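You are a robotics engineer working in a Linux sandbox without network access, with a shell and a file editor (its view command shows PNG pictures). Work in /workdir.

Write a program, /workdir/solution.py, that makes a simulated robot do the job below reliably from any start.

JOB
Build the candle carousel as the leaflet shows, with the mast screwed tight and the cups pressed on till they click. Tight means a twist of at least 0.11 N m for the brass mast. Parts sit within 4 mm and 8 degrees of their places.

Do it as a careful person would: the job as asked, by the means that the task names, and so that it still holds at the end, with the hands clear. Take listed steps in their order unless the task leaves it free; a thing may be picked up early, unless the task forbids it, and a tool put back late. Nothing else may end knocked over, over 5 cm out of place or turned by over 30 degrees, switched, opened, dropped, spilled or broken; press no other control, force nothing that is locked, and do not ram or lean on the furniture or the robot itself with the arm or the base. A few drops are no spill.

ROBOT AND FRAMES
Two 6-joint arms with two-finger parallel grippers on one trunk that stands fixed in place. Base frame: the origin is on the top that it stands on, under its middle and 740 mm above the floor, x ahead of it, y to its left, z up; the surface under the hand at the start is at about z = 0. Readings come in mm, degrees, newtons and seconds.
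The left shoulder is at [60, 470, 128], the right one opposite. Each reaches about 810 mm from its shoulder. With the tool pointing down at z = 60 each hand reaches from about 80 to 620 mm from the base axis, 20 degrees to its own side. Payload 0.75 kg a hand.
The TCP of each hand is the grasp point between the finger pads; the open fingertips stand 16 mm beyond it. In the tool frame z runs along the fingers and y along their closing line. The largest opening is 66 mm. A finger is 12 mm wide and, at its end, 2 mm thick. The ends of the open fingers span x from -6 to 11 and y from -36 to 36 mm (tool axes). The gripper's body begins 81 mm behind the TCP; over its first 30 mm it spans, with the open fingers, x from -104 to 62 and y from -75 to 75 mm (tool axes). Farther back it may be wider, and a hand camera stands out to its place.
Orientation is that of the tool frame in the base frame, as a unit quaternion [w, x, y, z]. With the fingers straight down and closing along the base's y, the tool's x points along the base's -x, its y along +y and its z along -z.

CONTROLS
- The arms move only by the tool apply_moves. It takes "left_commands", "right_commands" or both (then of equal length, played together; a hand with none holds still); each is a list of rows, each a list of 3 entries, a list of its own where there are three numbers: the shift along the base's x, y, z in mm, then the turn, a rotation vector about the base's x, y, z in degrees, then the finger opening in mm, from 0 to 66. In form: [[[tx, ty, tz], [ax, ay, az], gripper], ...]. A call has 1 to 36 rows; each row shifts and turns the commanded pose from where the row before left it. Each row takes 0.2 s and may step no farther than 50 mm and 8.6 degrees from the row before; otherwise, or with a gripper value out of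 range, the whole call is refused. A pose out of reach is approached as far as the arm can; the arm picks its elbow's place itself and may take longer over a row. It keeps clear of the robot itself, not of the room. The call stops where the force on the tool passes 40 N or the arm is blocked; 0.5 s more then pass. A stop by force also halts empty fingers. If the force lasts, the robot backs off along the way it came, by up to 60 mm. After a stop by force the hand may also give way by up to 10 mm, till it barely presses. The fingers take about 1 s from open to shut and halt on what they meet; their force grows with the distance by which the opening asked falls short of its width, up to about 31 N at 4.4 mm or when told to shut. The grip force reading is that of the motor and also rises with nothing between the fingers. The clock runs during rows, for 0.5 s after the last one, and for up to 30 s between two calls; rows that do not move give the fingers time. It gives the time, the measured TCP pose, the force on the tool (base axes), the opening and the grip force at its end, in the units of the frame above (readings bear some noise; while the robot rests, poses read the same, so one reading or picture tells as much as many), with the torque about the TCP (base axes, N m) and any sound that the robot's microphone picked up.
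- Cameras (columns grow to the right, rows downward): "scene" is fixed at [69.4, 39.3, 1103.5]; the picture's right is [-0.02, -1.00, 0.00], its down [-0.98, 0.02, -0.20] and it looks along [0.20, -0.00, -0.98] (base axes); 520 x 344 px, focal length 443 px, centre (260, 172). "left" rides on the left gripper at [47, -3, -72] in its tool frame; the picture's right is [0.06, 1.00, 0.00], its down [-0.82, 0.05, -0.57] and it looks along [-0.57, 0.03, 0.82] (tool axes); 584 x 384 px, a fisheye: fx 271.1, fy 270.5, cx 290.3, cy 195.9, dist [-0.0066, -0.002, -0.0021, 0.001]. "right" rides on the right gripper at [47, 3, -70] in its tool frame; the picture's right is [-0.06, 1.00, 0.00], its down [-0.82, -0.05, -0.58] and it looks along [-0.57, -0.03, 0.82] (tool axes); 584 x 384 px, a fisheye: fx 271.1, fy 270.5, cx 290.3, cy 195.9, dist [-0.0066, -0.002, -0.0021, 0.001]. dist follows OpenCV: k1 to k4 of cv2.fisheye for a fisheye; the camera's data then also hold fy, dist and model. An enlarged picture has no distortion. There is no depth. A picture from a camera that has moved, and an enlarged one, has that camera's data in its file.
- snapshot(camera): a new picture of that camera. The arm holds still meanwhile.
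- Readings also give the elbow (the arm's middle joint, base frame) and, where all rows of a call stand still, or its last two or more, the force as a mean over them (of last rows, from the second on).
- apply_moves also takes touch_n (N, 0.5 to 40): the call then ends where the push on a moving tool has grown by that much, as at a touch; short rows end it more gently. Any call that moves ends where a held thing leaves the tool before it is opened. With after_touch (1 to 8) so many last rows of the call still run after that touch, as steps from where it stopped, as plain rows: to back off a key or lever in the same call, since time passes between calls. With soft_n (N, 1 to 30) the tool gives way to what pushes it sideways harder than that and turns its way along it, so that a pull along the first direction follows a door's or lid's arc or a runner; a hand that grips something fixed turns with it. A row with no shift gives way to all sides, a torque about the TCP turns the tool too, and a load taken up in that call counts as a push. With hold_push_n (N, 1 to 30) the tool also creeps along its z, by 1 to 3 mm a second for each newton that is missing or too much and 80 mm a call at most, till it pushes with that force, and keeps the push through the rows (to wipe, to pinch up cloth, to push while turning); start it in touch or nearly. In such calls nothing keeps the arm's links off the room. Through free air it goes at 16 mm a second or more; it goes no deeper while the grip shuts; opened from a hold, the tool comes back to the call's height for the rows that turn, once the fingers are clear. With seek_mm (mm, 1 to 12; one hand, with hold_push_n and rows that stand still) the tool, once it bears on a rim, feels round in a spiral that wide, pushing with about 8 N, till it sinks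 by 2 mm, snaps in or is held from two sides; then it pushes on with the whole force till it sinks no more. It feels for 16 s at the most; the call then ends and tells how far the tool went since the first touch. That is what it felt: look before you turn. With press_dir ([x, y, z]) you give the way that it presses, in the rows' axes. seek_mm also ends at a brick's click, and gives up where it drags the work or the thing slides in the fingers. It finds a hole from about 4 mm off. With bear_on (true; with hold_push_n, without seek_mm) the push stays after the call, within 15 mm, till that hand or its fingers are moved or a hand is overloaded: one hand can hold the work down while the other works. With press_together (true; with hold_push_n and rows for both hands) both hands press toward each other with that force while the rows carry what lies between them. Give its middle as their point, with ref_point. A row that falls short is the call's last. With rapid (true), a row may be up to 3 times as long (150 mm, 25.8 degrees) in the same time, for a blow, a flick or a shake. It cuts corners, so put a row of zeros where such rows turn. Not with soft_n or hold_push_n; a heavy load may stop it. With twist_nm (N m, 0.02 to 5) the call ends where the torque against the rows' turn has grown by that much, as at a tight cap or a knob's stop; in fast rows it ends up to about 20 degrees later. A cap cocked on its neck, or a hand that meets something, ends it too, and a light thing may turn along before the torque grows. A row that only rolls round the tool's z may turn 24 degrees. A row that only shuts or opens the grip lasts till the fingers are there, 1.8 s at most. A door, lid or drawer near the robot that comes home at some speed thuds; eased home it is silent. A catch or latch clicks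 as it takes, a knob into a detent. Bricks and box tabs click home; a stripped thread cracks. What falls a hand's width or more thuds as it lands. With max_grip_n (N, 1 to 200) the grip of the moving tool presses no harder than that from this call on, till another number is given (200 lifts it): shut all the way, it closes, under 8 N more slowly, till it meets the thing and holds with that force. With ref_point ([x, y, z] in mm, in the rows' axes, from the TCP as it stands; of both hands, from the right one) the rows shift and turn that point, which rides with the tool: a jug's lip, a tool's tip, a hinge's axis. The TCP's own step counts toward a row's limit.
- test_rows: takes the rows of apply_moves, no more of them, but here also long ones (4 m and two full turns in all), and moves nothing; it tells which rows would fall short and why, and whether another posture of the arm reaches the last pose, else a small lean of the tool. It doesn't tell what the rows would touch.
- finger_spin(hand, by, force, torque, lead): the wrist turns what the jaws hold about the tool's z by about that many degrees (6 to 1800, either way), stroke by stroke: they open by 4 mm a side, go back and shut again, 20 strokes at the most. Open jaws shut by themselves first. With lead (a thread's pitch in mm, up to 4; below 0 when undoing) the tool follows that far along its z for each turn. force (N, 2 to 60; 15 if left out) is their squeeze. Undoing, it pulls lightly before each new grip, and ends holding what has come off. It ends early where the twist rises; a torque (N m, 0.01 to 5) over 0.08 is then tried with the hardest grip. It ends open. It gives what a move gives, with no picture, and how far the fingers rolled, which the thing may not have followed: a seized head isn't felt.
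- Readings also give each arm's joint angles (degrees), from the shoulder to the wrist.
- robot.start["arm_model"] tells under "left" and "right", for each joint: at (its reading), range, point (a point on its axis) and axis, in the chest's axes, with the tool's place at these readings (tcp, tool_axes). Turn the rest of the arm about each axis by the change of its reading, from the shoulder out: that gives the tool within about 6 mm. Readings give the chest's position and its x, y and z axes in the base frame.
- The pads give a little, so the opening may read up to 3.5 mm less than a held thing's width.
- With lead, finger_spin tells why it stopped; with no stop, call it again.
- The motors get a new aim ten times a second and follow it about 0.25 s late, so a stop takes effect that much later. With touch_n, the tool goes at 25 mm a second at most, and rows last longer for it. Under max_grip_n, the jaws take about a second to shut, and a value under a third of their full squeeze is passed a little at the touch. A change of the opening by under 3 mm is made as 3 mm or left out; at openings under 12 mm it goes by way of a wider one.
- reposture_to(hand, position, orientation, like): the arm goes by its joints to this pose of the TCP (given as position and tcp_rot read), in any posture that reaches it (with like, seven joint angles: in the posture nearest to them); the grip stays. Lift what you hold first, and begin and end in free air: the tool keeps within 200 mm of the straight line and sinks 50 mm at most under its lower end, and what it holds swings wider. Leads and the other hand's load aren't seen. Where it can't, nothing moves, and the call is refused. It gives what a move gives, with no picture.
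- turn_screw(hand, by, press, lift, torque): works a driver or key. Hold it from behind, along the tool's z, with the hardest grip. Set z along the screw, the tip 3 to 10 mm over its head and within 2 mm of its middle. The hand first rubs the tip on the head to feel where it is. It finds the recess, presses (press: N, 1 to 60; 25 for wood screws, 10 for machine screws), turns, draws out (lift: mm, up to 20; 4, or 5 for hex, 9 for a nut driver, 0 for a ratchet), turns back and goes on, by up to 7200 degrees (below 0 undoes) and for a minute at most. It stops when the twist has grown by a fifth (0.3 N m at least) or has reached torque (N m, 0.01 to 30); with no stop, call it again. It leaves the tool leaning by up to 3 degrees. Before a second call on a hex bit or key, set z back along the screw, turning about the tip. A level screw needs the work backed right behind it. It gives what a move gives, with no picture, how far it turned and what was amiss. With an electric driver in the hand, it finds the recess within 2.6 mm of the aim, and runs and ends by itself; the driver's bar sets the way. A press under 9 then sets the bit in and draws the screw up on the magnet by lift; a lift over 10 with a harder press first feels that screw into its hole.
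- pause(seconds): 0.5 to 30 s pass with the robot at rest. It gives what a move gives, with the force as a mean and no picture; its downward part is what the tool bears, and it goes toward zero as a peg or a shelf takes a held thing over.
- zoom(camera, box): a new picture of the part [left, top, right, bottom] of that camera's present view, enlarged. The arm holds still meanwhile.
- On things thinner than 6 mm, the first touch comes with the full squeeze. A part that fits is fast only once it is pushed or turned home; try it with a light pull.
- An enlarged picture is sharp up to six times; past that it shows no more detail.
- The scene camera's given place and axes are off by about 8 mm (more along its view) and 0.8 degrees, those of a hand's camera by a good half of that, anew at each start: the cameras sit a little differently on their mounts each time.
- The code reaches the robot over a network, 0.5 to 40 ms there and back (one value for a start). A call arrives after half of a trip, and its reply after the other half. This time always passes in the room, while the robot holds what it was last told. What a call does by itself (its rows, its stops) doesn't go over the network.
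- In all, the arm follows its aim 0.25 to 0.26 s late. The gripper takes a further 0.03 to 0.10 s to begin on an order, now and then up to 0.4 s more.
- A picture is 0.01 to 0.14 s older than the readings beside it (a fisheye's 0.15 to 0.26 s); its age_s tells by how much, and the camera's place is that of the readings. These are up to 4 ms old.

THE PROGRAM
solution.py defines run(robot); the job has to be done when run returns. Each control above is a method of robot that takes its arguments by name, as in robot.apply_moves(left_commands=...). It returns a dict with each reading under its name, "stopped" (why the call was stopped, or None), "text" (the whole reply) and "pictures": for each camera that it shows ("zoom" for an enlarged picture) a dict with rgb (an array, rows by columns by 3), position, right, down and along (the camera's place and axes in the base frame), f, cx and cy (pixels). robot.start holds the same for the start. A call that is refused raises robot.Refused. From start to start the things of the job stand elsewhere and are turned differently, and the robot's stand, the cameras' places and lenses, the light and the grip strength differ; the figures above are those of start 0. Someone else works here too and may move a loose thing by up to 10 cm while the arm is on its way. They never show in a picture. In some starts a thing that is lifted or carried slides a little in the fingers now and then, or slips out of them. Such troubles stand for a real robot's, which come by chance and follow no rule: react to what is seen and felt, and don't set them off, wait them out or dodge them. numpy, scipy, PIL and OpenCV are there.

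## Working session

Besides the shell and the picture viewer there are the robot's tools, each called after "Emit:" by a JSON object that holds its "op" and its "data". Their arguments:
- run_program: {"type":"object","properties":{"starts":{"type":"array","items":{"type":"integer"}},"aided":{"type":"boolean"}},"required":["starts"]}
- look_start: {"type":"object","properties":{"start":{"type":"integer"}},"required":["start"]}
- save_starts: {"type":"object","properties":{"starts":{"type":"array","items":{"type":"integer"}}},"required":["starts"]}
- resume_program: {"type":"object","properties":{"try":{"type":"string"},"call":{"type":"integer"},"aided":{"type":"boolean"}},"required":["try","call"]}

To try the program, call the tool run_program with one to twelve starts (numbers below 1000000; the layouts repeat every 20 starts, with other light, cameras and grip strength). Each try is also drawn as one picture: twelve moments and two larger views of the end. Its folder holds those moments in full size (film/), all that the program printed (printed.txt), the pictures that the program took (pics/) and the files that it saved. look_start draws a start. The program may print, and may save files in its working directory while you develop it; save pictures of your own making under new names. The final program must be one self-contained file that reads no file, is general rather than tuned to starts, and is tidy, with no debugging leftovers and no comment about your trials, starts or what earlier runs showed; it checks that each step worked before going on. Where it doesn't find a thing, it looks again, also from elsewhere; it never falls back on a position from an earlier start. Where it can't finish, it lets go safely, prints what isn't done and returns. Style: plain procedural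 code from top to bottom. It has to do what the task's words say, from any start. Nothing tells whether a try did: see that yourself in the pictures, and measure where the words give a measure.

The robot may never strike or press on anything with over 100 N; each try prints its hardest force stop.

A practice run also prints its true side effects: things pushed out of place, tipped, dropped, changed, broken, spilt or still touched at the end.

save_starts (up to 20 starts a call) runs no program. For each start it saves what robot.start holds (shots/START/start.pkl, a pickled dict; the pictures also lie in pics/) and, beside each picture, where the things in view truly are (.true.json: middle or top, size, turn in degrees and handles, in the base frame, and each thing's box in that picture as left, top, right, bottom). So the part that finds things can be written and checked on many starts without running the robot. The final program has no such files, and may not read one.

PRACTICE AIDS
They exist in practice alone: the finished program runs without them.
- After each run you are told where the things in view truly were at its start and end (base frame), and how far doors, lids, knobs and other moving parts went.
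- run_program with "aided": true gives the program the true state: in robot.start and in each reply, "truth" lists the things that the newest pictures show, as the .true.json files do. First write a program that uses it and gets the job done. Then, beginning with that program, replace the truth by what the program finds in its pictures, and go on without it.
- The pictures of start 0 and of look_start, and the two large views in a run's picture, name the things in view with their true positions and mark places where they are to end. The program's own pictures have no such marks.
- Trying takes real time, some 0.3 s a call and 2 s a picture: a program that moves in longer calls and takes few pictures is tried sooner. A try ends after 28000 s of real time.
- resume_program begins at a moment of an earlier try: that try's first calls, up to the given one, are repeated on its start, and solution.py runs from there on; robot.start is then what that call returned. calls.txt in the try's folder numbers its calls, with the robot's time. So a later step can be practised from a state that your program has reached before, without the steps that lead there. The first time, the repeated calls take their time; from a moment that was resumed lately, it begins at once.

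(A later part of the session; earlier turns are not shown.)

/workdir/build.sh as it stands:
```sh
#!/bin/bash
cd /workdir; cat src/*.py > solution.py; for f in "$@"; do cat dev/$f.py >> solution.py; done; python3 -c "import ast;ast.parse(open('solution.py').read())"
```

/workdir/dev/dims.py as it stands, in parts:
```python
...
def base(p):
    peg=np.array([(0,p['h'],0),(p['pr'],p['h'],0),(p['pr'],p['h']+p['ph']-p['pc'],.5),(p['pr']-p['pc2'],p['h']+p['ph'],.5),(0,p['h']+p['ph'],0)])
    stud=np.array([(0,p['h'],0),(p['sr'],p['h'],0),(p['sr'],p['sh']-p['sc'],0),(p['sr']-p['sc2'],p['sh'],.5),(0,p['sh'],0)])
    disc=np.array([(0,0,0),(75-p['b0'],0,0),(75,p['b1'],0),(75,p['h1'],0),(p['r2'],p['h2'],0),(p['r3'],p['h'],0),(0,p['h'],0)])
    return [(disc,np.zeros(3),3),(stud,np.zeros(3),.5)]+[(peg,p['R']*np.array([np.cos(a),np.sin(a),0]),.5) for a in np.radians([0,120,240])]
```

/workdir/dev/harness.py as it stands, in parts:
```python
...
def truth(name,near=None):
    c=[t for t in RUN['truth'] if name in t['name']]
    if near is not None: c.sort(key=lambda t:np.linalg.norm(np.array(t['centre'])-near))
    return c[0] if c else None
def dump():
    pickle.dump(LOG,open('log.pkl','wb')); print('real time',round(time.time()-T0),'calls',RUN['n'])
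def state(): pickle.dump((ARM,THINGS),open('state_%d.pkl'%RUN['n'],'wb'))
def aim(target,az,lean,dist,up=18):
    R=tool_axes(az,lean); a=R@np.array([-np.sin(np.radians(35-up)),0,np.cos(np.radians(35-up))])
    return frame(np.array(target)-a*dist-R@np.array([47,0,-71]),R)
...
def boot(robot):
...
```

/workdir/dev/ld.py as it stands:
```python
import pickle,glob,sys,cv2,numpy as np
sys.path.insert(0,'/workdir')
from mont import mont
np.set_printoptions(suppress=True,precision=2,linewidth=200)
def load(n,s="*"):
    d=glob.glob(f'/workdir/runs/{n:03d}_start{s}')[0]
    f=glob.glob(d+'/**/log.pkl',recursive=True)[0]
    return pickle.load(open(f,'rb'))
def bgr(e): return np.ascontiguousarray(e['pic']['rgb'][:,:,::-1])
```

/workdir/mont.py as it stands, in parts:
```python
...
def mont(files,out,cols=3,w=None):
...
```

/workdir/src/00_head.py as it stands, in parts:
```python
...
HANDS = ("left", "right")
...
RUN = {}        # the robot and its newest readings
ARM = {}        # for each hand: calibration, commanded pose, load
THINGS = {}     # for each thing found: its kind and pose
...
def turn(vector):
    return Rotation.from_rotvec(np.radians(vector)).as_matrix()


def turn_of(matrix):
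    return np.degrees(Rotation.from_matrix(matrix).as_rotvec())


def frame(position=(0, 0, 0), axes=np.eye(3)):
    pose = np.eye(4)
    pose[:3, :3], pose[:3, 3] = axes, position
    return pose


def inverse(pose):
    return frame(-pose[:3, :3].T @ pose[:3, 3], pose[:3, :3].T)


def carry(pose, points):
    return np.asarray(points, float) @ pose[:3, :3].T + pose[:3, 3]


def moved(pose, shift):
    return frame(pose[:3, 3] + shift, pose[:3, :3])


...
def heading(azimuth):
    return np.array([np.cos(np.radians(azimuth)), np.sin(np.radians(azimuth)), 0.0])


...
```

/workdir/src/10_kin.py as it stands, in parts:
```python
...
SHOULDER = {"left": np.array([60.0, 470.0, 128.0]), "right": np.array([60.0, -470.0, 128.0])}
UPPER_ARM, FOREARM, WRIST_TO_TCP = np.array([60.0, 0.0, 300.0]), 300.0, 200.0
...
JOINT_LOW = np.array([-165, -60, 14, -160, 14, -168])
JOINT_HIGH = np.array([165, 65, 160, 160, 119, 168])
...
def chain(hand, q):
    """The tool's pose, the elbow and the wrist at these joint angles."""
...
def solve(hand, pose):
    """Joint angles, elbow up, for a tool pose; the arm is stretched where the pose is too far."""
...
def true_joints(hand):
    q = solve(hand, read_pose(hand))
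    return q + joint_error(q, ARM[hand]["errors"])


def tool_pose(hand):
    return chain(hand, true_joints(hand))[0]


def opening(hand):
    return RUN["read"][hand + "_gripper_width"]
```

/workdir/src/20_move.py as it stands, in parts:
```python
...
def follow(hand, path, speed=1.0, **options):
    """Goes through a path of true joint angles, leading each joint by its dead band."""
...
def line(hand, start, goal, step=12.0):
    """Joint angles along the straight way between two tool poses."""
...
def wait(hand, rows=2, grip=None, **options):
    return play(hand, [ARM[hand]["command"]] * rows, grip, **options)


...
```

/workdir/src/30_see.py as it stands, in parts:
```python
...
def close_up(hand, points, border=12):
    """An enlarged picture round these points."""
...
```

View /workdir/start0/pics/000_scene.png

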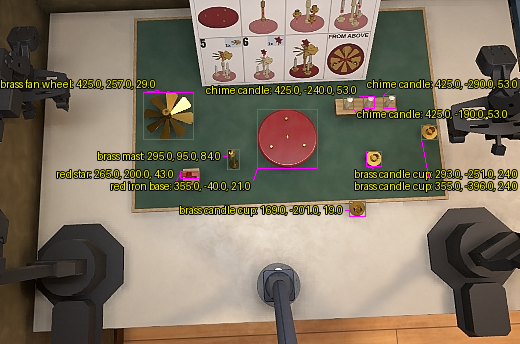

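```bash
cd /workdir; ls view | head -80; cat runs/009_start12/printed.txt | tail -40; cat dev/dims.py; cat mont.py; sed -n 1,30p view/truth.txt
```

```text
a.png
b.png
truth.txt
left True [ 48.47  -4.08 -74.64]
left 55 15 sup 0.86 [ 5.38  4.15 -1.7   0.98 -1.13 -1.65] rms 0.16
left -10 10 sup 0.84 [ 2.44  1.75  1.    0.4  -0.36  0.17] rms 0.25
left 5 30 sup 0.91 [ 0.54  0.31 -0.5   0.22 -0.   -0.02] rms 0.28
left 115 15 sup 0.92 [ 0.12 -0.32 -0.09  0.18  0.07  0.27] rms 0.31
left 80 30 sup 0.87 [ 0.34  0.18 -0.42  0.15 -0.03  0.17] rms 0.34
left 55 0 sup 0.87 [-0.06  0.05  0.47  0.18 -0.08  0.08] rms 0.36
skip 140 -10
right True [ 42.01   4.84 -66.46]
right 55 15 sup 0.81 [11.54 -4.92 -1.02 -1.71 -1.43 -1.58] rms 0.46
right -10 10 sup 0.82 [1.7  1.56 2.07 0.04 0.08 0.1 ] rms 0.50
right 5 30 sup 0.90 [-0.2   0.63 -0.48 -0.27  0.34 -0.13] rms 0.53
right 115 15 sup 0.86 [-0.71 -0.04 -0.2  -0.03 -0.3  -0.07] rms 0.54
right 80 30 sup 0.92 [-0.87  0.18 -0.39 -0.11 -0.29  0.07] rms 0.57
right 55 0 sup 0.84 [-0.33 -0.03  0.21 -0.22 -0.06  0.01] rms 0.57
skip 140 -10
[311.51  10.63   9.32   0.     0.    -0.1 ]
[ 0.84 -0.03 -0.21 -1.34 -0.57 -0.47  0.04 -0.07] [ 0.88 -1.38 -3.54 -0.17  0.5  -0.  ] [ 0.06  0.05 -0.14 -0.12  0.39 -0.03]
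[-1.24 -0.3   0.04  2.73 -0.84 -3.47  0.14  0.02] [-6.83  2.61  4.77  0.03 -0.21 -0.07] [ 0.07 -0.05 -0.13 -0.08 -0.15  0.11]
[2.  3.5 1.1] [-0.8 -0.8  0.5] [-1.4 -0.1 -0. ] [-0.1 -1.1 -0.1] [-1.5 -0.9 -0.2] [-0.4  1.1  1.2] [1.6 0.2 1.5]
    down [ 1.9  0.5 -1.5] [ 0.2  0.3 -1. ] [ 0.4  0.9 -0.2] [ 1.1 -0.   0.1]
[ 0.75 -0.08  3.73] [0.3 0.3 1. ] [0.6 0.1 0. ] [ 0.7 -0.  -0.2] [-0.7  0.5 -0.8] [-0.6 -0.7 -1.4] [ 0.6 -0.3  0.6]
    down [ 0.  -0.1 -1.4] [-0.6  0.4 -1.3] [-0.7 -0.5  0.6] [ 1.2 -0.4  0.7]
[-0.33  2.76  3.52] [-1.3 -0.  -0.5] [ 0.8 -1.3 -0.7] [ 0.4 -1.   4.2] [-1.   1.2  0.5] [ 0.5  0.4 -0.2] [-0.3  0.4 -1.4]
    down [-0.7 -1.4 -0.7] [ 0.2 -1.5 -1.1] [-0.7 -0.2 -2. ] [ 0.   0.2 -0.5]
[-1.44  0.97  2.37] [-0.3  2.4  2.8] [ 1.  -0.6 -1.9] [-0.9 -0.9 -2.3] [-0.6 -0.4  0.2] [-0.6 -0.4  0.6] [0.9 0.9 0.7]
    down [-0.  -1.2 -1.5] [1.6 0.8 0.4] [0.2 0.  2.8] [0.1 0.1 1.2]
[ 0.85 -0.94  2.41] [-0.3 -1.9 -1. ] [-0.9 -2.3  0.3] [-0.5  0.5 -1.2] [ 0.4 -0.2 -1.7] [-0.2  0.5  0.4] [-0.2  1.8 -0.1]
    down [ 2.7 -0.3 -2.9] [ 1.6 -1.6 -2.9] [-1.   0.2  1.2] [-1.3  0.   0.3]
[-1.19 -2.08 -1.16] [ 0.3  0.1 -0. ] [ 0.3  0.9 -0.2] [ 1.9  0.1 -0.8] [ 0.5 -0.4  0.3] [ 0.5 -0.4  0.2] [-0.7 -0.1  0.2]
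    down [-0.7 -0.1  1.4] [ 0.6 -0.7 -0.3] [ 1.  -0.7  0.1] [0.5 0.6 2.8]
[1.25 1.97 4.17] [ 1.  -0.2  1.8] [-1.4  0.5 -0.7] [-1.5  1.7  0.7] [ 0.1  0.1 -0.1] [ 0.1  0.  -0.4] [-0.3 -0.4 -0.9]
    down [ 0.1 -2.1 -3.4] [ 0.8 -0.3  0.7] [-0.3  0.4  1.6] [-1.1  0.7 -0.1]
[-0.66 -1.37  5.18] [0.2 0.4 4.3] [-1.4  0.4  0.2] [-1.4 -0.5 -1. ] [-1.1 -0.6 -1.1] [ 0.4 -0.1 -0.5] [-0.4  1.2 -0.1]
    down [ 1.8  0.6 -1.5] [ 1.1  0.5 -0.3] [-1.1 -0.1 -0.5] [-0.8 -0.7 -0.6]
real time 99 calls 138
from ld import *
from vis0 import *
from scipy.optimize import least_squares
def place(x):
    return Rot.from_rotvec(np.radians(x[3:6])).as_matrix(),x[:3]
def points(prof,idx):
    i=idx[:,0].astype(int);u=idx[:,1:2];a=idx[:,2]
    rz=prof[i,:2]*(1-u)+prof[np.minimum(i+1,len(prof)-1),:2]*u
    return np.stack([rz[:,0]*np.cos(a),rz[:,0]*np.sin(a),rz[:,1]],1)
def calib(views,shape,par,free,poses,sched=(12,8,5,3,2,2,1.5),step=1.0,mask=None,show=None,flip=True):
    """views: cams; shape(par)->list of (profile,offset,step); poses: per-view 6-vector"""
    par=dict(par); poses=[np.array(p,float) for p in poses]
    for it,sig in enumerate(sched):
        obs=[]
        for vi,(c,x) in enumerate(zip(views,poses)):
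            R,o=place(x); eye=(c['eye']-o)@R; sol=shape(par); ob=[]
            for k,(prof,off,st) in enumerate(sol):
                P,T,N,w,idx=lathe(prof,eye-off,st*step); P=P+off; ok=np.ones(len(P),bool)
                for k2,(p2,o2,_) in enumerate(sol):
                    if k2!=k: ok&=~hidden(p2,P+0.03*N-o2,eye-o2)
                uv=project(c,P@R.T+o); t=unit(project(c,(P+0.1*T)@R.T+o)-uv); H,W=c['img'].shape[:2]
                ok&=(uv[:,0]>4)&(uv[:,1]>4)&(uv[:,0]<W-5)&(uv[:,1]<H-5)
                if mask and mask[vi] is not None: ok&=mask[vi](P,uv)
                if not ok.any(): continue
                uv,t,w,idx=uv[ok],t[ok],w[ok],idx[ok]
                n,s,e=scan(c,uv,t,3*sig); off_,st_=pick(s,e,0*w,sig)
                ob.append((k,idx,uv+off_[:,None]*n,n,np.sqrt(w*np.minimum(st_/0.06,1))))
            obs.append(ob)
        fr=free if it>=2 else []
        def res(v):
            p=dict(par); p.update(zip(fr,v[:len(fr)])); sol=shape(p); out=[]
            for vi,(c,ob) in enumerate(zip(views,obs)):
                x=v[len(fr)+6*vi:len(fr)+6*vi+6]; R,o=place(x)
                for k,idx,q,n,w in ob: out.append(w*((project(c,(points(sol[k][0],idx)+sol[k][1])@R.T+o)-q)*n).sum(1))
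                out.append((x-poses[vi])*0.05)
            out.append((v[:len(fr)]-[par[f] for f in fr])*0.5)
            return np.concatenate(out)
        s=least_squares(res,np.concatenate([[par[f] for f in fr],*poses]),loss='cauchy',f_scale=max(sig/3,0.4),max_nfev=12)
        par.update(zip(fr,s.x)); poses=list(s.x[len(fr):].reshape(-1,6))
    print({k:round(float(v),2) for k,v in par.items()},'med',np.median(abs(s.fun)).round(3))
    ims=[]
    for c,x,ob in zip(views,poses,obs):
        R,o=place(x); im=cv2.resize(np.ascontiguousarray(c['img'][:,:,::-1]).astype(np.uint8),None,fx=2,fy=2,interpolation=cv2.INTER_CUBIC); sol=shape(par)
        for k,idx,q,n,w in ob:
            uv=project(c,(points(sol[k][0],idx)+sol[k][1])@R.T+o); r=abs(((uv-q)*n).sum(1))
            for u,rr,ww in zip(uv,r,w): cv2.circle(im,tuple(np.round((u*2+.5)*8).astype(int)),8,(0,255,0) if rr<0.7 and ww>0.3 else (255,255,0),-1,cv2.LINE_AA,3)
        ims.append(im)
    return par,poses,ims
def shift(c,x,X,uv):
    """move pose x so that own point X lands on pixel uv"""
    x=np.array(x,float);R,o=place(x);W=R@np.array(X,float)+o
    x[:3]+=c['eye']+rays(c,uv)*np.linalg.norm(W-c['eye'])-W; return x
def fromfile(f):
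    import json
    p=json.load(open(f+'.json')); p['rgb']=cv2.imread(f+'.png')[:,:,::-1]; return camera(p)
def base(p):
    peg=np.array([(0,p['h'],0),(p['pr'],p['h'],0),(p['pr'],p['h']+p['ph']-p['pc'],.5),(p['pr']-p['pc2'],p['h']+p['ph'],.5),(0,p['h']+p['ph'],0)])
    stud=np.array([(0,p['h'],0),(p['sr'],p['h'],0),(p['sr'],p['sh']-p['sc'],0),(p['sr']-p['sc2'],p['sh'],.5),(0,p['sh'],0)])
    disc=np.array([(0,0,0),(75-p['b0'],0,0),(75,p['b1'],0),(75,p['h1'],0),(p['r2'],p['h2'],0),(p['r3'],p['h'],0),(0,p['h'],0)])
    return [(disc,np.zeros(3),3),(stud,np.zeros(3),.5)]+[(peg,p['R']*np.array([np.cos(a),np.sin(a),0]),.5) for a in np.radians([0,120,240])]
import sys,cv2,numpy as np
def mont(files,out,cols=3,w=None):
    ims=[cv2.imread(f) if isinstance(f,str) else f for f in files]
    if w: ims=[cv2.resize(i,(w,int(i.shape[0]*w/i.shape[1])),interpolation=cv2.INTER_AREA if i.shape[1]>w else cv2.INTER_CUBIC) for i in ims]
    H=max(i.shape[0] for i in ims);W=max(i.shape[1] for i in ims)
    rows=(len(ims)+cols-1)//cols
    o=np.zeros((H*rows,W*cols,3),np.uint8)
    for k,i in enumerate(ims):
        i=i.copy()
        if isinstance(files[k],str): cv2.putText(i,files[k].split('/')[-1][:-4],(3,14),0,0.5,(255,255,0),1)
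        o[k//cols*H:k//cols*H+i.shape[0],k%cols*W:k%cols*W+i.shape[1]]=i
    cv2.imwrite(out,o)
if __name__=='__main__':
    mont(sys.argv[4:],sys.argv[1],int(sys.argv[2]),int(sys.argv[3]) or None)
0
    chime candle [425.0, -190.0, 53.0] [13.0, 12.0, 75.0] -90.0 0 [15.0, 90.0]
    chime candle [425.0, -240.0, 53.0] [13.0, 12.0, 75.0] -90.0 0 [15.0, 90.0]
    chime candle [425.0, -290.0, 53.0] [13.0, 12.0, 75.0] -90.0 0 [15.0, 90.0]
    brass fan wheel [425.0, 257.0, 29.0] [122.0, 122.0, 40.0] -99.0 0 [9.0, 49.0]
    red star [265.0, 200.0, 43.0] [46.0, 10.0, 60.0] -90.0 0 [13.0, 73.0]
    brass mast [295.0, 95.0, 84.0] [24.0, 24.0, 150.0] -90.0 0 [9.0, 159.0]
    brass candle cup [293.0, -251.0, 24.0] [38.0, 38.0, 29.0] 38.0 0 [9.0, 38.0]
    brass candle cup [169.0, -201.0, 19.0] [38.0, 38.0, 29.0] 97.0 19 [-2.0, 40.0]
    brass candle cup [355.0, -396.0, 24.0] [38.0, 38.0, 29.0] 152.0 0 [9.0, 38.0]
    red iron base [355.0, -40.0, 21.0] [150.0, 150.0, 24.0] -90.0 0 [9.0, 33.0]
1
    chime candle [425.0, -190.0, 53.0] [13.0, 12.0, 75.0] -90.0 0 [15.0, 90.0]
    chime candle [425.0, -240.0, 53.0] [13.0, 12.0, 75.0] -90.0 0 [15.0, 90.0]
    chime candle [425.0, -290.0, 53.0] [13.0, 12.0, 75.0] -90.0 0 [15.0, 90.0]
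    brass fan wheel [387.0, 122.0, 29.0] [122.0, 122.0, 40.0] -92.0 0 [9.0, 49.0]
    red star [265.0, 200.0, 43.0] [46.0, 10.0, 60.0] -90.0 0 [13.0, 73.0]
    brass mast [295.0, 95.0, 84.0] [24.0, 24.0, 150.0] -90.0 0 [9.0, 159.0]
    brass candle cup [244.0, -123.0, 24.0] [38.0, 38.0, 29.0] -6.0 0 [9.0, 38.0]
    brass candle cup [429.0, -357.0, 24.0] [38.0, 38.0, 29.0] 177.0 0 [9.0, 38.0]
    brass candle cup [286.0, -256.0, 24.0] [38.0, 38.0, 29.0] 59.0 0 [9.0, 38.0]
    red iron base [355.0, -40.0, 21.0] [150.0, 150.0, 24.0] -90.0 0 [9.0, 33.0]
    green work board [445.0, -40.0, 18.0] [780.0, 520.0, 35.0] -90.0 0 [0.0, 35.0]
    leaflet [599.0, -40.0, 142.0] [420.0, 193.0, 265.0] -90.0 0 [9.0, 274.0]
2
    chime candle [425.0, -90.0, 53.0] [13.0, 12.0, 75.0] -90.0 0 [15.0, 90.0]
    chime candle [425.0, -140.0, 53.0] [13.0, 12.0, 75.0] -90.0 0 [15.0, 90.0]
    chime candle [425.0, -190.0, 53.0] [13.0, 12.0, 75.0] -90.0 0 [15.0, 90.0]
    brass fan wheel [430.0, 372.0, 29.0] [122.0, 122.0, 40.0] 83.0 0 [9.0, 49.0]
    red star [265.0, 300.0, 43.0] [46.0, 10.0, 60.0] -90.0 0 [13.0, 73.0]
```

```bash
cd /workdir; ls runs/004_start5/pics | head -60; ls runs/006_start8 runs/006_start8/pics | head -80; cd dev; python3 -c "
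from ld import *
L=load(6,8)
print(len(L))
for i,e in enumerate(L): print(i,e.get('tag'),e.keys() if i==0 else '')
"
```

```text
000_left.json
000_left.png
000_right.json
000_right.png
000_scene.json
000_scene.png
001_zoom.json
001_zoom.png
002_zoom.json
002_zoom.png
003_zoom.json
003_zoom.png
004_zoom.json
004_zoom.png
005_zoom.json
005_zoom.png
006_zoom.json
006_zoom.png
007_zoom.json
007_zoom.png
008_zoom.json
008_zoom.png
009_zoom.json
009_zoom.png
010_zoom.json
010_zoom.png
011_zoom.json
011_zoom.png
runs/006_start8:
calls.txt
film
film.png
log.pkl
pics
printed.txt
solution.py

runs/006_start8/pics:
000_left.json
000_left.png
000_right.json
000_right.png
000_scene.json
000_scene.png
005_right.json
005_right.png
006_zoom.json
006_zoom.png
008_right.json
008_right.png
009_zoom.json
009_zoom.png
011_right.json
011_right.png
012_zoom.json
012_zoom.png
015_right.json
015_right.png
016_zoom.json
016_zoom.png
018_scene.json
018_scene.png
020_zoom.json
020_zoom.png
021_zoom.json
021_zoom.png
024_zoom.json
024_zoom.png
025_zoom.json
025_zoom.png
027_zoom.json
027_zoom.png
028_zoom.json
028_zoom.png
031_zoom.json
031_zoom.png
032_zoom.json
032_zoom.png
037_right.json
037_right.png
038_zoom.json
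038_zoom.png
042_right.json
042_right.png
043_zoom.json
043_zoom.png
048_right.json
048_right.png
049_zoom.json
049_zoom.png
054_right.json
054_right.png
055_zoom.json
055_zoom.png
060_right.json
060_right.png
061_zoom.json
061_zoom.png
068_left.json
068_left.png
069_zoom.json
069_zoom.png
075_left.json
075_left.png
076_zoom.json
076_zoom.png
082_left.json
082_left.png
33
0 fing dict_keys(['tag', 'cam', 'pic', 'read', 'truth', 'cmd'])
1 fing 
2 fing 
3 fing 
4 fing 
5 fing 
6 fing 
7 fing 
8  
9 grip 
10 grip 
11 grip 
12 grip 
13 grip 
14 grip 
15 grip 
16 grip 
17 cup 
18 cup 
19 cup 
20 cup 
21 candle 
22 candle 
23 peg 
24 peg 
25 stud 
26 stud 
27 masttop 
28 masttop 
29 mast 
30 mast 
31 star 
32 star 
```

```bash
cd /workdir/dev; python3 -c "
from ld import *
L=load(6,8)
mont([bgr(L[i]) for i in (18,20,22,24,26,28,30,32)],'../view/a.png',4,480)
"; cd ..; python3 mont.py view/b.png 4 480 runs/004_start5/pics/0{01,02,03,04,05,06,07,08,09,10,11}_zoom.png
```

```text
(no output)
```

View /workdir/view/a.png

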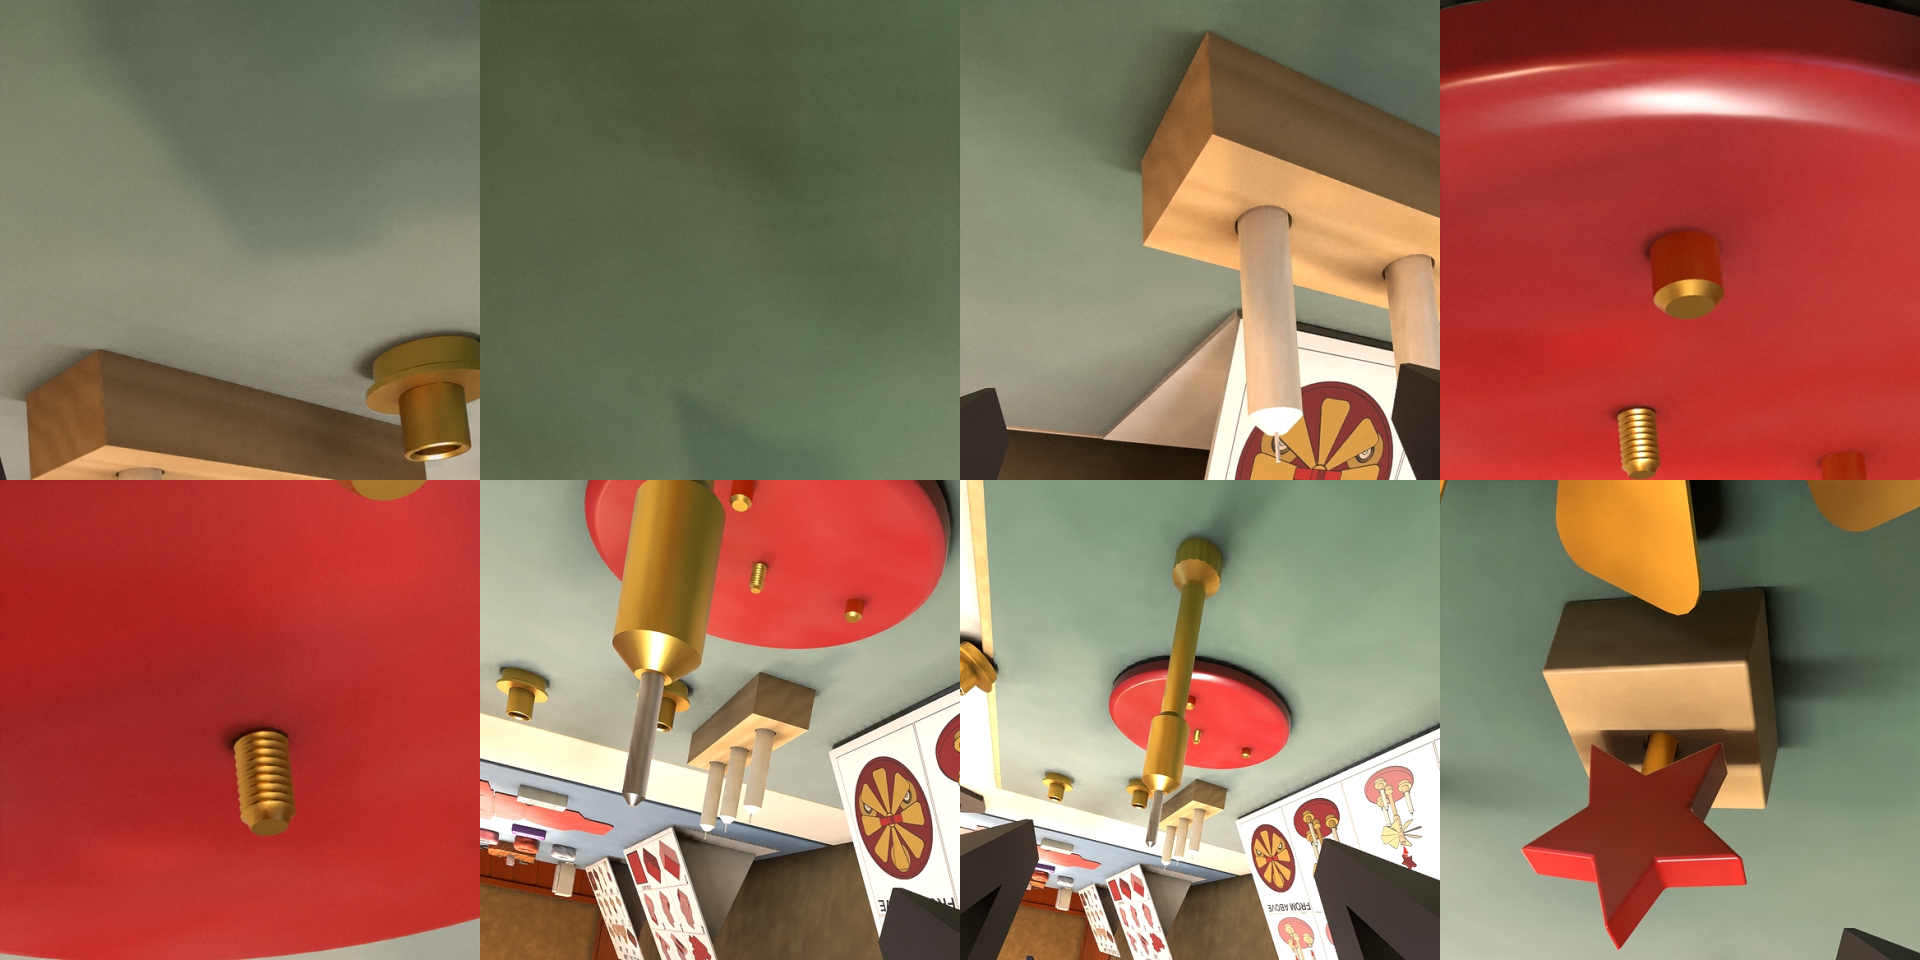

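View /workdir/view/b.png

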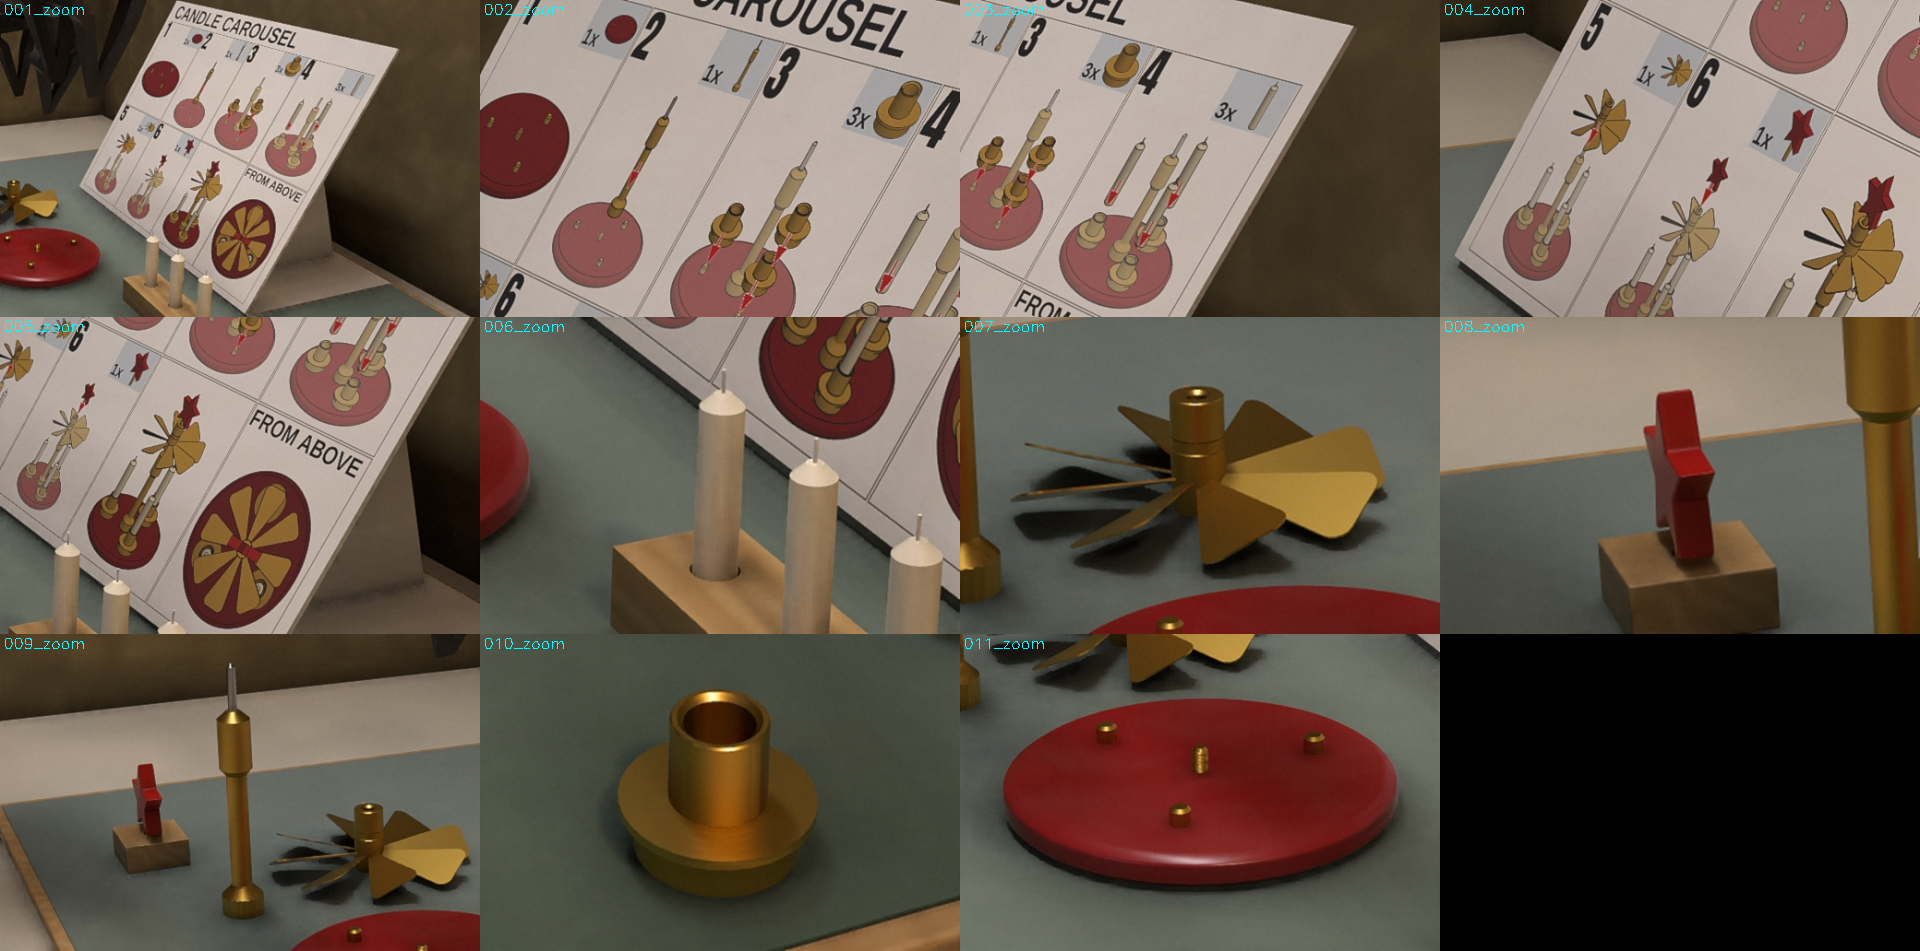

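```bash
cd /workdir; sed -n 1,73p dev/vis0.py; grep -A12 '^12$' view/truth.txt; grep -A12 '^2$' view/truth.txt
```

```text
import numpy as np, cv2
from scipy.spatial.transform import Rotation as Rot
from scipy.ndimage import gaussian_filter1d, maximum_filter1d
def unit(v):
    v=np.asarray(v,float); return v/(np.linalg.norm(v,axis=-1,keepdims=True)+1e-12)
def camera(p):
    return dict(img=p['rgb'].astype(np.float32),eye=np.array(p['position'],float),R=Rot.from_matrix(np.stack([p['right'],p['down'],p['along']],1)).as_matrix(),f=p['f'],fy=p.get('fy',p['f']),cx=p['cx'],cy=p['cy'],dist=p['dist'] if p.get('model')=='fisheye' else None)
def project(c,X):
    x,y,z=np.moveaxis((np.asarray(X,float)-c['eye'])@c['R'],-1,0)
    if c['dist'] is None: s=1/np.maximum(z,1e-3)
    else:
        r=np.hypot(x,y)+1e-9; t=np.arctan2(r,z); s=t*np.polyval([*c['dist'][::-1],1],t*t)/r
    return np.stack([c['cx']+c['f']*s*x-0.5,c['cy']+c['fy']*s*y-0.5],-1)
def rays(c,uv):
    uv=np.asarray(uv,float); x=(uv[...,0]+0.5-c['cx'])/c['f']; y=(uv[...,1]+0.5-c['cy'])/c['fy']
    if c['dist'] is None: d=np.stack([x,y,np.ones_like(x)],-1)
    else:
        r=np.hypot(x,y)+1e-9; t=r
        for _ in range(4): t=r/np.polyval([*c['dist'][::-1],1],t*t)
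        d=np.stack([np.sin(t)*x/r,np.sin(t)*y/r,np.cos(t)],-1)
    return unit(d)@c['R'].T
def hidden(prof,P,eye):
    """points P (own frame) hidden from eye by the turned solid"""
    r0,z0,r1,z1=prof[:-1,0],prof[:-1,1],prof[1:,0],prof[1:,1]
    z1=np.where(abs(z1-z0)<1e-3,z0+1e-3,z1)
    k=(r1-r0)/(z1-z0); D=eye-P
    px,py,pz=P.T[:,:,None]; dx,dy,dz=D.T[:,:,None]
    m=r0+k*(pz-z0); n=k*dz
    a=dx*dx+dy*dy-n*n; b=px*dx+py*dy-m*n; c=px*px+py*py-m*m
    disc=b*b-a*c; s=np.sqrt(np.maximum(disc,0)); out=np.zeros(len(P),bool)
    for sg in(-1,1):
        t=(-b+sg*s)/(a+1e-12); u=(pz+t*dz-z0)/(z1-z0)
        out|=((disc>0)&(t>0)&(t<1)&(u>=0)&(u<=1)).any(1)
    return out
def lathe(prof,eye,step):
    """points, tangents, outward normals, weight and (vertex index, share, azimuth)"""
    d=unit(np.diff(prof[:,:2],axis=0)); nrm=np.stack([d[:,1],-d[:,0]],1)
    rho,phi=np.hypot(eye[0],eye[1]),np.arctan2(eye[1],eye[0]); rows=[]
    for i in range(len(d)):
        if abs(nrm[i,0])>0.05:
            n=int(np.linalg.norm(prof[i+1,:2]-prof[i,:2])/step+0.5)
            for u in (np.arange(n)+.5)/max(n,1):
                r,z=prof[i,:2]*(1-u)+prof[i+1,:2]*u
                c=(nrm[i,0]*r+nrm[i,1]*(z-eye[2]))/(nrm[i,0]*rho+1e-9)
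                if abs(c)<0.97 and nrm[i,0]>0:
                    for sg in(-1,1): rows.append((r,z,phi+sg*np.arccos(c),*nrm[i],0,*d[i],1,i,u))
        if i and prof[i,0]>0.3:
            r,z,w=prof[i]; n=max(8,int(2*np.pi*r/step)); a=np.arange(n)*2*np.pi/n
            f=[nr*(rho*np.cos(a-phi)-r)+nz*(eye[2]-z)>0 for nr,nz in nrm[i-1:i+1]]
            m=unit(nrm[i-1]+nrm[i])
            for ak,f0,f1 in zip(a,*f):
                wk=1 if f0!=f1 else w*(f0 and f1)
                if wk: rows.append((r,z,ak,*m,1,0,0,wk,i,0))
    r,z,a,nr,nz,ta,tr,tz,w,i,u=np.array(rows).T
    er=np.stack([np.cos(a),np.sin(a),0*a],1); ea=np.stack([-np.sin(a),np.cos(a),0*a],1); ez=np.array([0,0,1.])
    P=r[:,None]*er+z[:,None]*ez; N=nr[:,None]*er+nz[:,None]*ez; T=ta[:,None]*ea+tr[:,None]*er+tz[:,None]*ez
    ok=~hidden(prof,P+0.03*N,eye)
    return P[ok],T[ok],N[ok],w[ok],np.stack([i,u,a],1)[ok]
def scan(c,uv,t,reach,sigma=1.0):
    n=np.stack([-t[:,1],t[:,0]],1); s=np.arange(-reach-3,reach+3.01,0.5)
    acc=0
    for k in(-1.5,0,1.5):
        q=(uv[:,None]+s[None,:,None]*n[:,None]+k*t[:,None]).astype(np.float32)
        acc=acc+cv2.remap(c['img'],q[...,0],q[...,1],cv2.INTER_LINEAR,borderMode=cv2.BORDER_REPLICATE)/3
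    g=gaussian_filter1d(acc,sigma*2,axis=1,order=1)*2
    e=np.sqrt((g*g).sum(2))/(gaussian_filter1d(acc.mean(2),4,axis=1)+40)
    return n,s,e
def pick(s,e,at,sig):
    pk=(e==maximum_filter1d(e,3,axis=1)); pk[:,:3]=pk[:,-3:]=False
    sc=pk*np.minimum(e,0.15)*np.exp(-0.5*((s[None]-at[:,None])/sig)**2)
    j=np.clip(sc.argmax(1),1,len(s)-2); i=np.arange(len(e)); a,b,c=e[i,j-1],e[i,j],e[i,j+1]
    off=s[j]+0.5*np.clip(0.5*(a-c)/np.minimum(a-2*b+c,-1e-9),-1,1)
    return off,np.where(sc[i,j]>0,b,0)
12
    chime candle [375.0, -140.0, 53.0] [13.0, 12.0, 75.0] -90.0 0 [15.0, 90.0]
    chime candle [375.0, -190.0, 53.0] [13.0, 12.0, 75.0] -90.0 0 [15.0, 90.0]
    chime candle [375.0, -240.0, 53.0] [13.0, 12.0, 75.0] -90.0 0 [15.0, 90.0]
    brass fan wheel [355.0, 245.0, 29.0] [122.0, 122.0, 40.0] -90.0 0 [9.0, 49.0]
    red star [215.0, 250.0, 43.0] [46.0, 10.0, 60.0] -90.0 0 [13.0, 73.0]
    brass mast [245.0, 145.0, 84.0] [24.0, 24.0, 150.0] -90.0 0 [9.0, 159.0]
    brass candle cup [300.0, -194.0, 24.0] [38.0, 38.0, 29.0] 49.0 0 [9.0, 38.0]
    brass candle cup [160.0, -222.0, 24.0] [38.0, 38.0, 29.0] -33.0 0 [9.0, 38.0]
    brass candle cup [185.0, -45.0, 24.0] [38.0, 38.0, 29.0] 60.0 0 [9.0, 38.0]
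    red iron base [305.0, 10.0, 21.0] [150.0, 150.0, 24.0] -90.0 0 [9.0, 33.0]
    green work board [395.0, 10.0, 18.0] [780.0, 520.0, 35.0] -90.0 0 [0.0, 35.0]
    leaflet [549.0, 10.0, 142.0] [420.0, 193.0, 265.0] -90.0 0 [9.0, 274.0]
2
    chime candle [425.0, -90.0, 53.0] [13.0, 12.0, 75.0] -90.0 0 [15.0, 90.0]
    chime candle [425.0, -140.0, 53.0] [13.0, 12.0, 75.0] -90.0 0 [15.0, 90.0]
    chime candle [425.0, -190.0, 53.0] [13.0, 12.0, 75.0] -90.0 0 [15.0, 90.0]
    brass fan wheel [430.0, 372.0, 29.0] [122.0, 122.0, 40.0] 83.0 0 [9.0, 49.0]
    red star [265.0, 300.0, 43.0] [46.0, 10.0, 60.0] -90.0 0 [13.0, 73.0]
    brass mast [295.0, 195.0, 84.0] [24.0, 24.0, 150.0] -90.0 0 [9.0, 159.0]
    brass candle cup [383.0, 188.0, 24.0] [38.0, 38.0, 29.0] 155.0 0 [9.0, 38.0]
    brass candle cup [195.0, 40.0, 24.0] [38.0, 38.0, 29.0] -4.0 0 [9.0, 38.0]
    brass candle cup [234.0, -254.0, 24.0] [38.0, 38.0, 29.0] 171.0 0 [9.0, 38.0]
    red iron base [355.0, 60.0, 21.0] [150.0, 150.0, 24.0] -90.0 0 [9.0, 33.0]
    green work board [445.0, 60.0, 18.0] [780.0, 520.0, 35.0] -90.0 0 [0.0, 35.0]
    leaflet [599.0, 60.0, 142.0] [420.0, 193.0, 265.0] -90.0 0 [9.0, 274.0]
```

```bash
cd /workdir; cat > src/38_plan.py <<'EOF'
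# ---------------------------------------------------------------- keeping clear of things

FINGER_BOXES = np.array([[(-6, 0, 4), (11, 6.5, 16)], [(-12, 1, -12), (15.5, 13, 4)], [(-18, 2, -28), (20, 20, -12)],
                         [(-26, 4, -81), (24, 27, -28)]], float)
HAND_BOXES = np.array([[(-25, 0, -105), (25, 75, -81)], [(38, 0, -92), (64, 17, -62)], [(-35, 0, -235), (35, 38, -105)],
                       [(-120, 0, -140), (-30, 25, -88)]], float)
POLE = np.array([(0, 0, z, 55 if z < 50 else 30) for z in range(0, 700, 35)], float)


def column(radius, low, high, at=(0, 0)):
    return [(*at, z, radius) for z in np.linspace(low, high, int((high - low) / radius) + 2)]


def ring(count, reach, height, radius):
    return [(*(reach * heading(360 * k / count))[:2], height, radius) for k in range(count)]


BALLS = {"base": ring(16, 58, 4, 18) + ring(6, 28, 4, 18) + [(0, 0, 10, 15)],
         "mast": [(0, 0, 6, 14)] + column(7.5, 15, 100) + column(10, 102, 124) + column(4, 132, 148),
         "cup": ring(8, 11, 6, 9) + [(0, 0, 22, 12)],
         "candle": column(7, 5, 70),
         "fan": ring(20, 50, 10, 12) + ring(10, 28, 10, 11) + column(9, 6, 34),
         "star": [(0, 0, 38, 14), (0, 0, 54, 7), (0, 18, 43, 7), (0, -18, 43, 7), (0, 11, 22, 7), (0, -11, 22, 7), (0, 0, 4, 4)],
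         "block": [(0, y, 6, 17) for y in (-8, 8)],
         "rack": [(0, y, 12, 19) for y in range(-65, 66, 13)]}


def balls_of(kind, pose):
    balls = np.array(BALLS[kind], float)
    return np.c_[carry(pose, balls[:, :3]), balls[:, 3]]


def hand_boxes(width):
    return np.concatenate([FINGER_BOXES + [0, width / 2, 0], HAND_BOXES])


def obstacles(hand, without=()):
    """Balls that cover the known things, the camera's pole and the other arm."""
    other = HANDS[hand == "left"]
    pose, elbow, wrist = chain(other, true_joints(other))
    arm = [(*carry(pose, at), radius) for at, radius in (((0, 0, -10), 50), ((0, 0, -80), 80), ((-75, 0, -115), 55), ((0, 0, -150), 55))]
    arm += [(*at, 45) for at in np.linspace(wrist, elbow, 7)]
    balls = [balls_of(thing["kind"], thing["pose"]) for name, thing in THINGS.items()
             if name not in without and name != ARM[hand]["load"]]
    return np.vstack([POLE, arm] + balls)


def within_reach(hand, q):
    wrist = chain(hand, q)[2] - SHOULDER[hand]
    return (q > JOINT_LOW).all() and (q < JOINT_HIGH).all() and np.hypot(wrist[0], wrist[1]) > 175


def room(hand, q, balls, width, floor=0.0, load=None):
    """The least gap that the arm and its load leave to the balls, the floor and the leaflet behind the base."""
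    pose, elbow, wrist = chain(hand, q)
    boxes = hand_boxes(width)
    local = carry(inverse(pose), balls[:, :3])
    local[:, 1] = np.abs(local[:, 1])
    outside = np.maximum(np.maximum(boxes[:, 0] - local[:, None], local[:, None] - boxes[:, 1]), 0)
    gaps = [np.linalg.norm(outside, axis=2).min(1) - balls[:, 3]]
    share = np.clip((balls[:, :3] - wrist) @ (elbow - wrist) / FOREARM**2, 0, 1)
    gaps.append(np.linalg.norm(balls[:, :3] - wrist - np.outer(share, elbow - wrist), axis=1) - balls[:, 3] - 38)
    corners = np.vstack([np.c_[boxes[:, i, 0], side * boxes[:, 1, 1], boxes[:, k, 2]] for i in (0, 1) for k in (0, 1) for side in (-1, 1)])
    body = np.c_[carry(pose, corners), np.zeros(len(corners))]
    if load is not None:
        held = balls_of(load[0], pose @ load[1])
        gaps.append((np.linalg.norm(held[:, None, :3] - balls[:, :3], axis=2) - held[:, 3:] - balls[:, 3]).ravel())
        body = np.vstack([body, held])
    gaps.append(body[:, 2] - body[:, 3] - floor)
    if "base" in THINGS:
        x, _, z = THINGS["base"]["pose"][:3, 3]
        gaps.append(0.8 * (x + 140 - body[:, 0]) + 0.6 * (body[:, 2] - z) - body[:, 3])
    return np.concatenate(gaps).min()


def load_of(hand):
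    name = ARM[hand]["load"]
    return name and (THINGS[name]["kind"], THINGS[name]["in hand"])


def route(hand, goal, margin=22.0, floor=35.0, tries=500):
    """Joint angles along a free way to the goal: straight, or else by way of one or two poses between."""
    balls, width, load, start = obstacles(hand), opening(hand), load_of(hand), tool_pose(hand)
    ends = [(pose[:3, 3], room(hand, solve(hand, pose), balls, width, floor, load)) for pose in (start, goal)]

    def free(a, b):
        path = line(hand, a, b, 20.0)
        steps = np.abs(np.diff([solve(hand, a)] + path, axis=0)).max(1)
        for i in sorted(range(len(path)), key=lambda i: i * 0.618 % 1):
            at = chain(hand, path[i])[0][:3, 3]
            need = min([margin] + [gap - 1 + 0.2 * np.linalg.norm(at - end) for end, gap in ends])
            if steps[i] > 25 or not within_reach(hand, path[i]) or room(hand, path[i], balls, width, floor, load) < need:
                return None
        return path

    chance = np.random.default_rng(0)
    change = turn_of(goal[:3, :3] @ start[:3, :3].T)
    trees = [[(start, [])], [(goal, [])]]
    path = free(start, goal)
    for attempt in range(0 if path else tries):
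        share, scatter = chance.uniform(-0.1, 1.1), min(20 + 2 * attempt, 160)
        at = start[:3, 3] + share * (goal[:3, 3] - start[:3, 3]) + scatter * chance.normal(size=3) * [0.7, 0.7, 0]
        at[2] += abs(chance.normal()) * (scatter + 40)
        wobble = scatter * chance.normal(size=3) * ([0, 0, 0.3] if load else [0.08, 0.08, 0.3])
        between = frame(at, turn(wobble) @ turn(change * np.clip(share, 0, 1)) @ start[:3, :3])
        if not within_reach(hand, solve(hand, between)):
            continue
        links = []
        for tree in trees:
            nearest = min(tree, key=lambda node: np.linalg.norm(node[0][:3, 3] - at))
            for pose, way in [tree[0]] + [nearest] * (nearest is not tree[0]):
                leg = free(between, pose)
                if leg:
                    links.append(leg + way)
                    tree.append((between, [solve(hand, between)] + links[-1]))
                    break
        if len(links) == 2:
            return links[0][::-1] + [solve(hand, between)] + links[1]
    return path


def travel(hand, goal, speed=1.0):
    """Takes the hand to the goal by a free way and tells whether it got there."""
    path = route(hand, goal)
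    return bool(path) and not follow(hand, path, speed)["stopped"]


EOF
cat >> dev/harness.py <<'EOF'

KINDS={'mast':'mast','cup':'cup','chime':'candle','fan':'fan','star':'star'}
def truth_things(offset=None):
    B=np.array(truth('base')['centre'],float); n={}
    off=THINGS['base']['pose'][:3,3]-(B-[0,0,12])
    for t in RUN['truth']:
        for key,kind in KINDS.items():
            if key in t['name']:
                n[kind]=n.get(kind,0)+1
                name=kind if kind not in('cup','candle') else '%s %d'%(kind,n[kind])
                THINGS[name]={'kind':kind,'pose':frame(np.array([*t['centre'][:2],t['foot_top_z'][0]])+off)}
    THINGS['rack']={'kind':'rack','pose':moved(THINGS['base']['pose'],[70,-200,0])}
    THINGS['block']={'kind':'block','pose':moved(THINGS['base']['pose'],[-90,240,0])}
def restore(robot,f):
    a,t=pickle.load(open(f,'rb')); ARM.update(a); THINGS.update(t); RUN.update(robot=robot,read=robot.start,truth=robot.start.get('truth'))
EOF
cat > dev/e2.py <<'EOF'
def run(robot):
    first=robot.start['truth']
    park=boot(robot); RUN['truth']=first; truth_things(); state()
    print({k:t['pose'][:3,3] for k,t in THINGS.items()})
    for h,name,mid,size,azs in (('right','cup 2',14,24,(30,90,150)),('right','candle 3',40,48,(10,60,100)),('right','rack',30,90,(0,60)),('left','mast',75,82,(-100,-40,10,-150)),('left','fan',18,66,(-90,-30,-140,10)),('left','star',28,36,(-90,-10,-50,-150))):
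        RUN['tag']=name
        c=THINGS[name]['pose'][:3,3]+[0,0,mid]
        for k,az in enumerate(azs):
          for lean in ((40,30,20),(0,10))[k%2]:
            done=False
            for d in (170,200,230,260,300):
                T=aim(c,az,lean,d,up=12)
                q=solve(h,T)
                if within_reach(h,q) and room(h,q,obstacles(h),66,20)>20:
                    t=time.time(); ok=travel(h,T)
                    print(name,az,lean,d,ok)
                    if ok:
                        wait(h,1); close_up(h,c+size*np.vstack([np.eye(3),-np.eye(3)]),4); done=True
                        if name=='mast':
                            close_up(h,c+[0,0,45]+35*np.vstack([np.eye(3),-np.eye(3)]),4)
                            close_up(h,c-[0,0,62]+22*np.vstack([np.eye(3),-np.eye(3)]),4)
                        if name=='fan': close_up(h,c+24*np.vstack([np.eye(3),-np.eye(3)]),4)
                        break
            if done: break
        if name=='rack': travel(h,park[h])
    dump()
EOF
./build.sh harness e2
```

```text
(no output)
```

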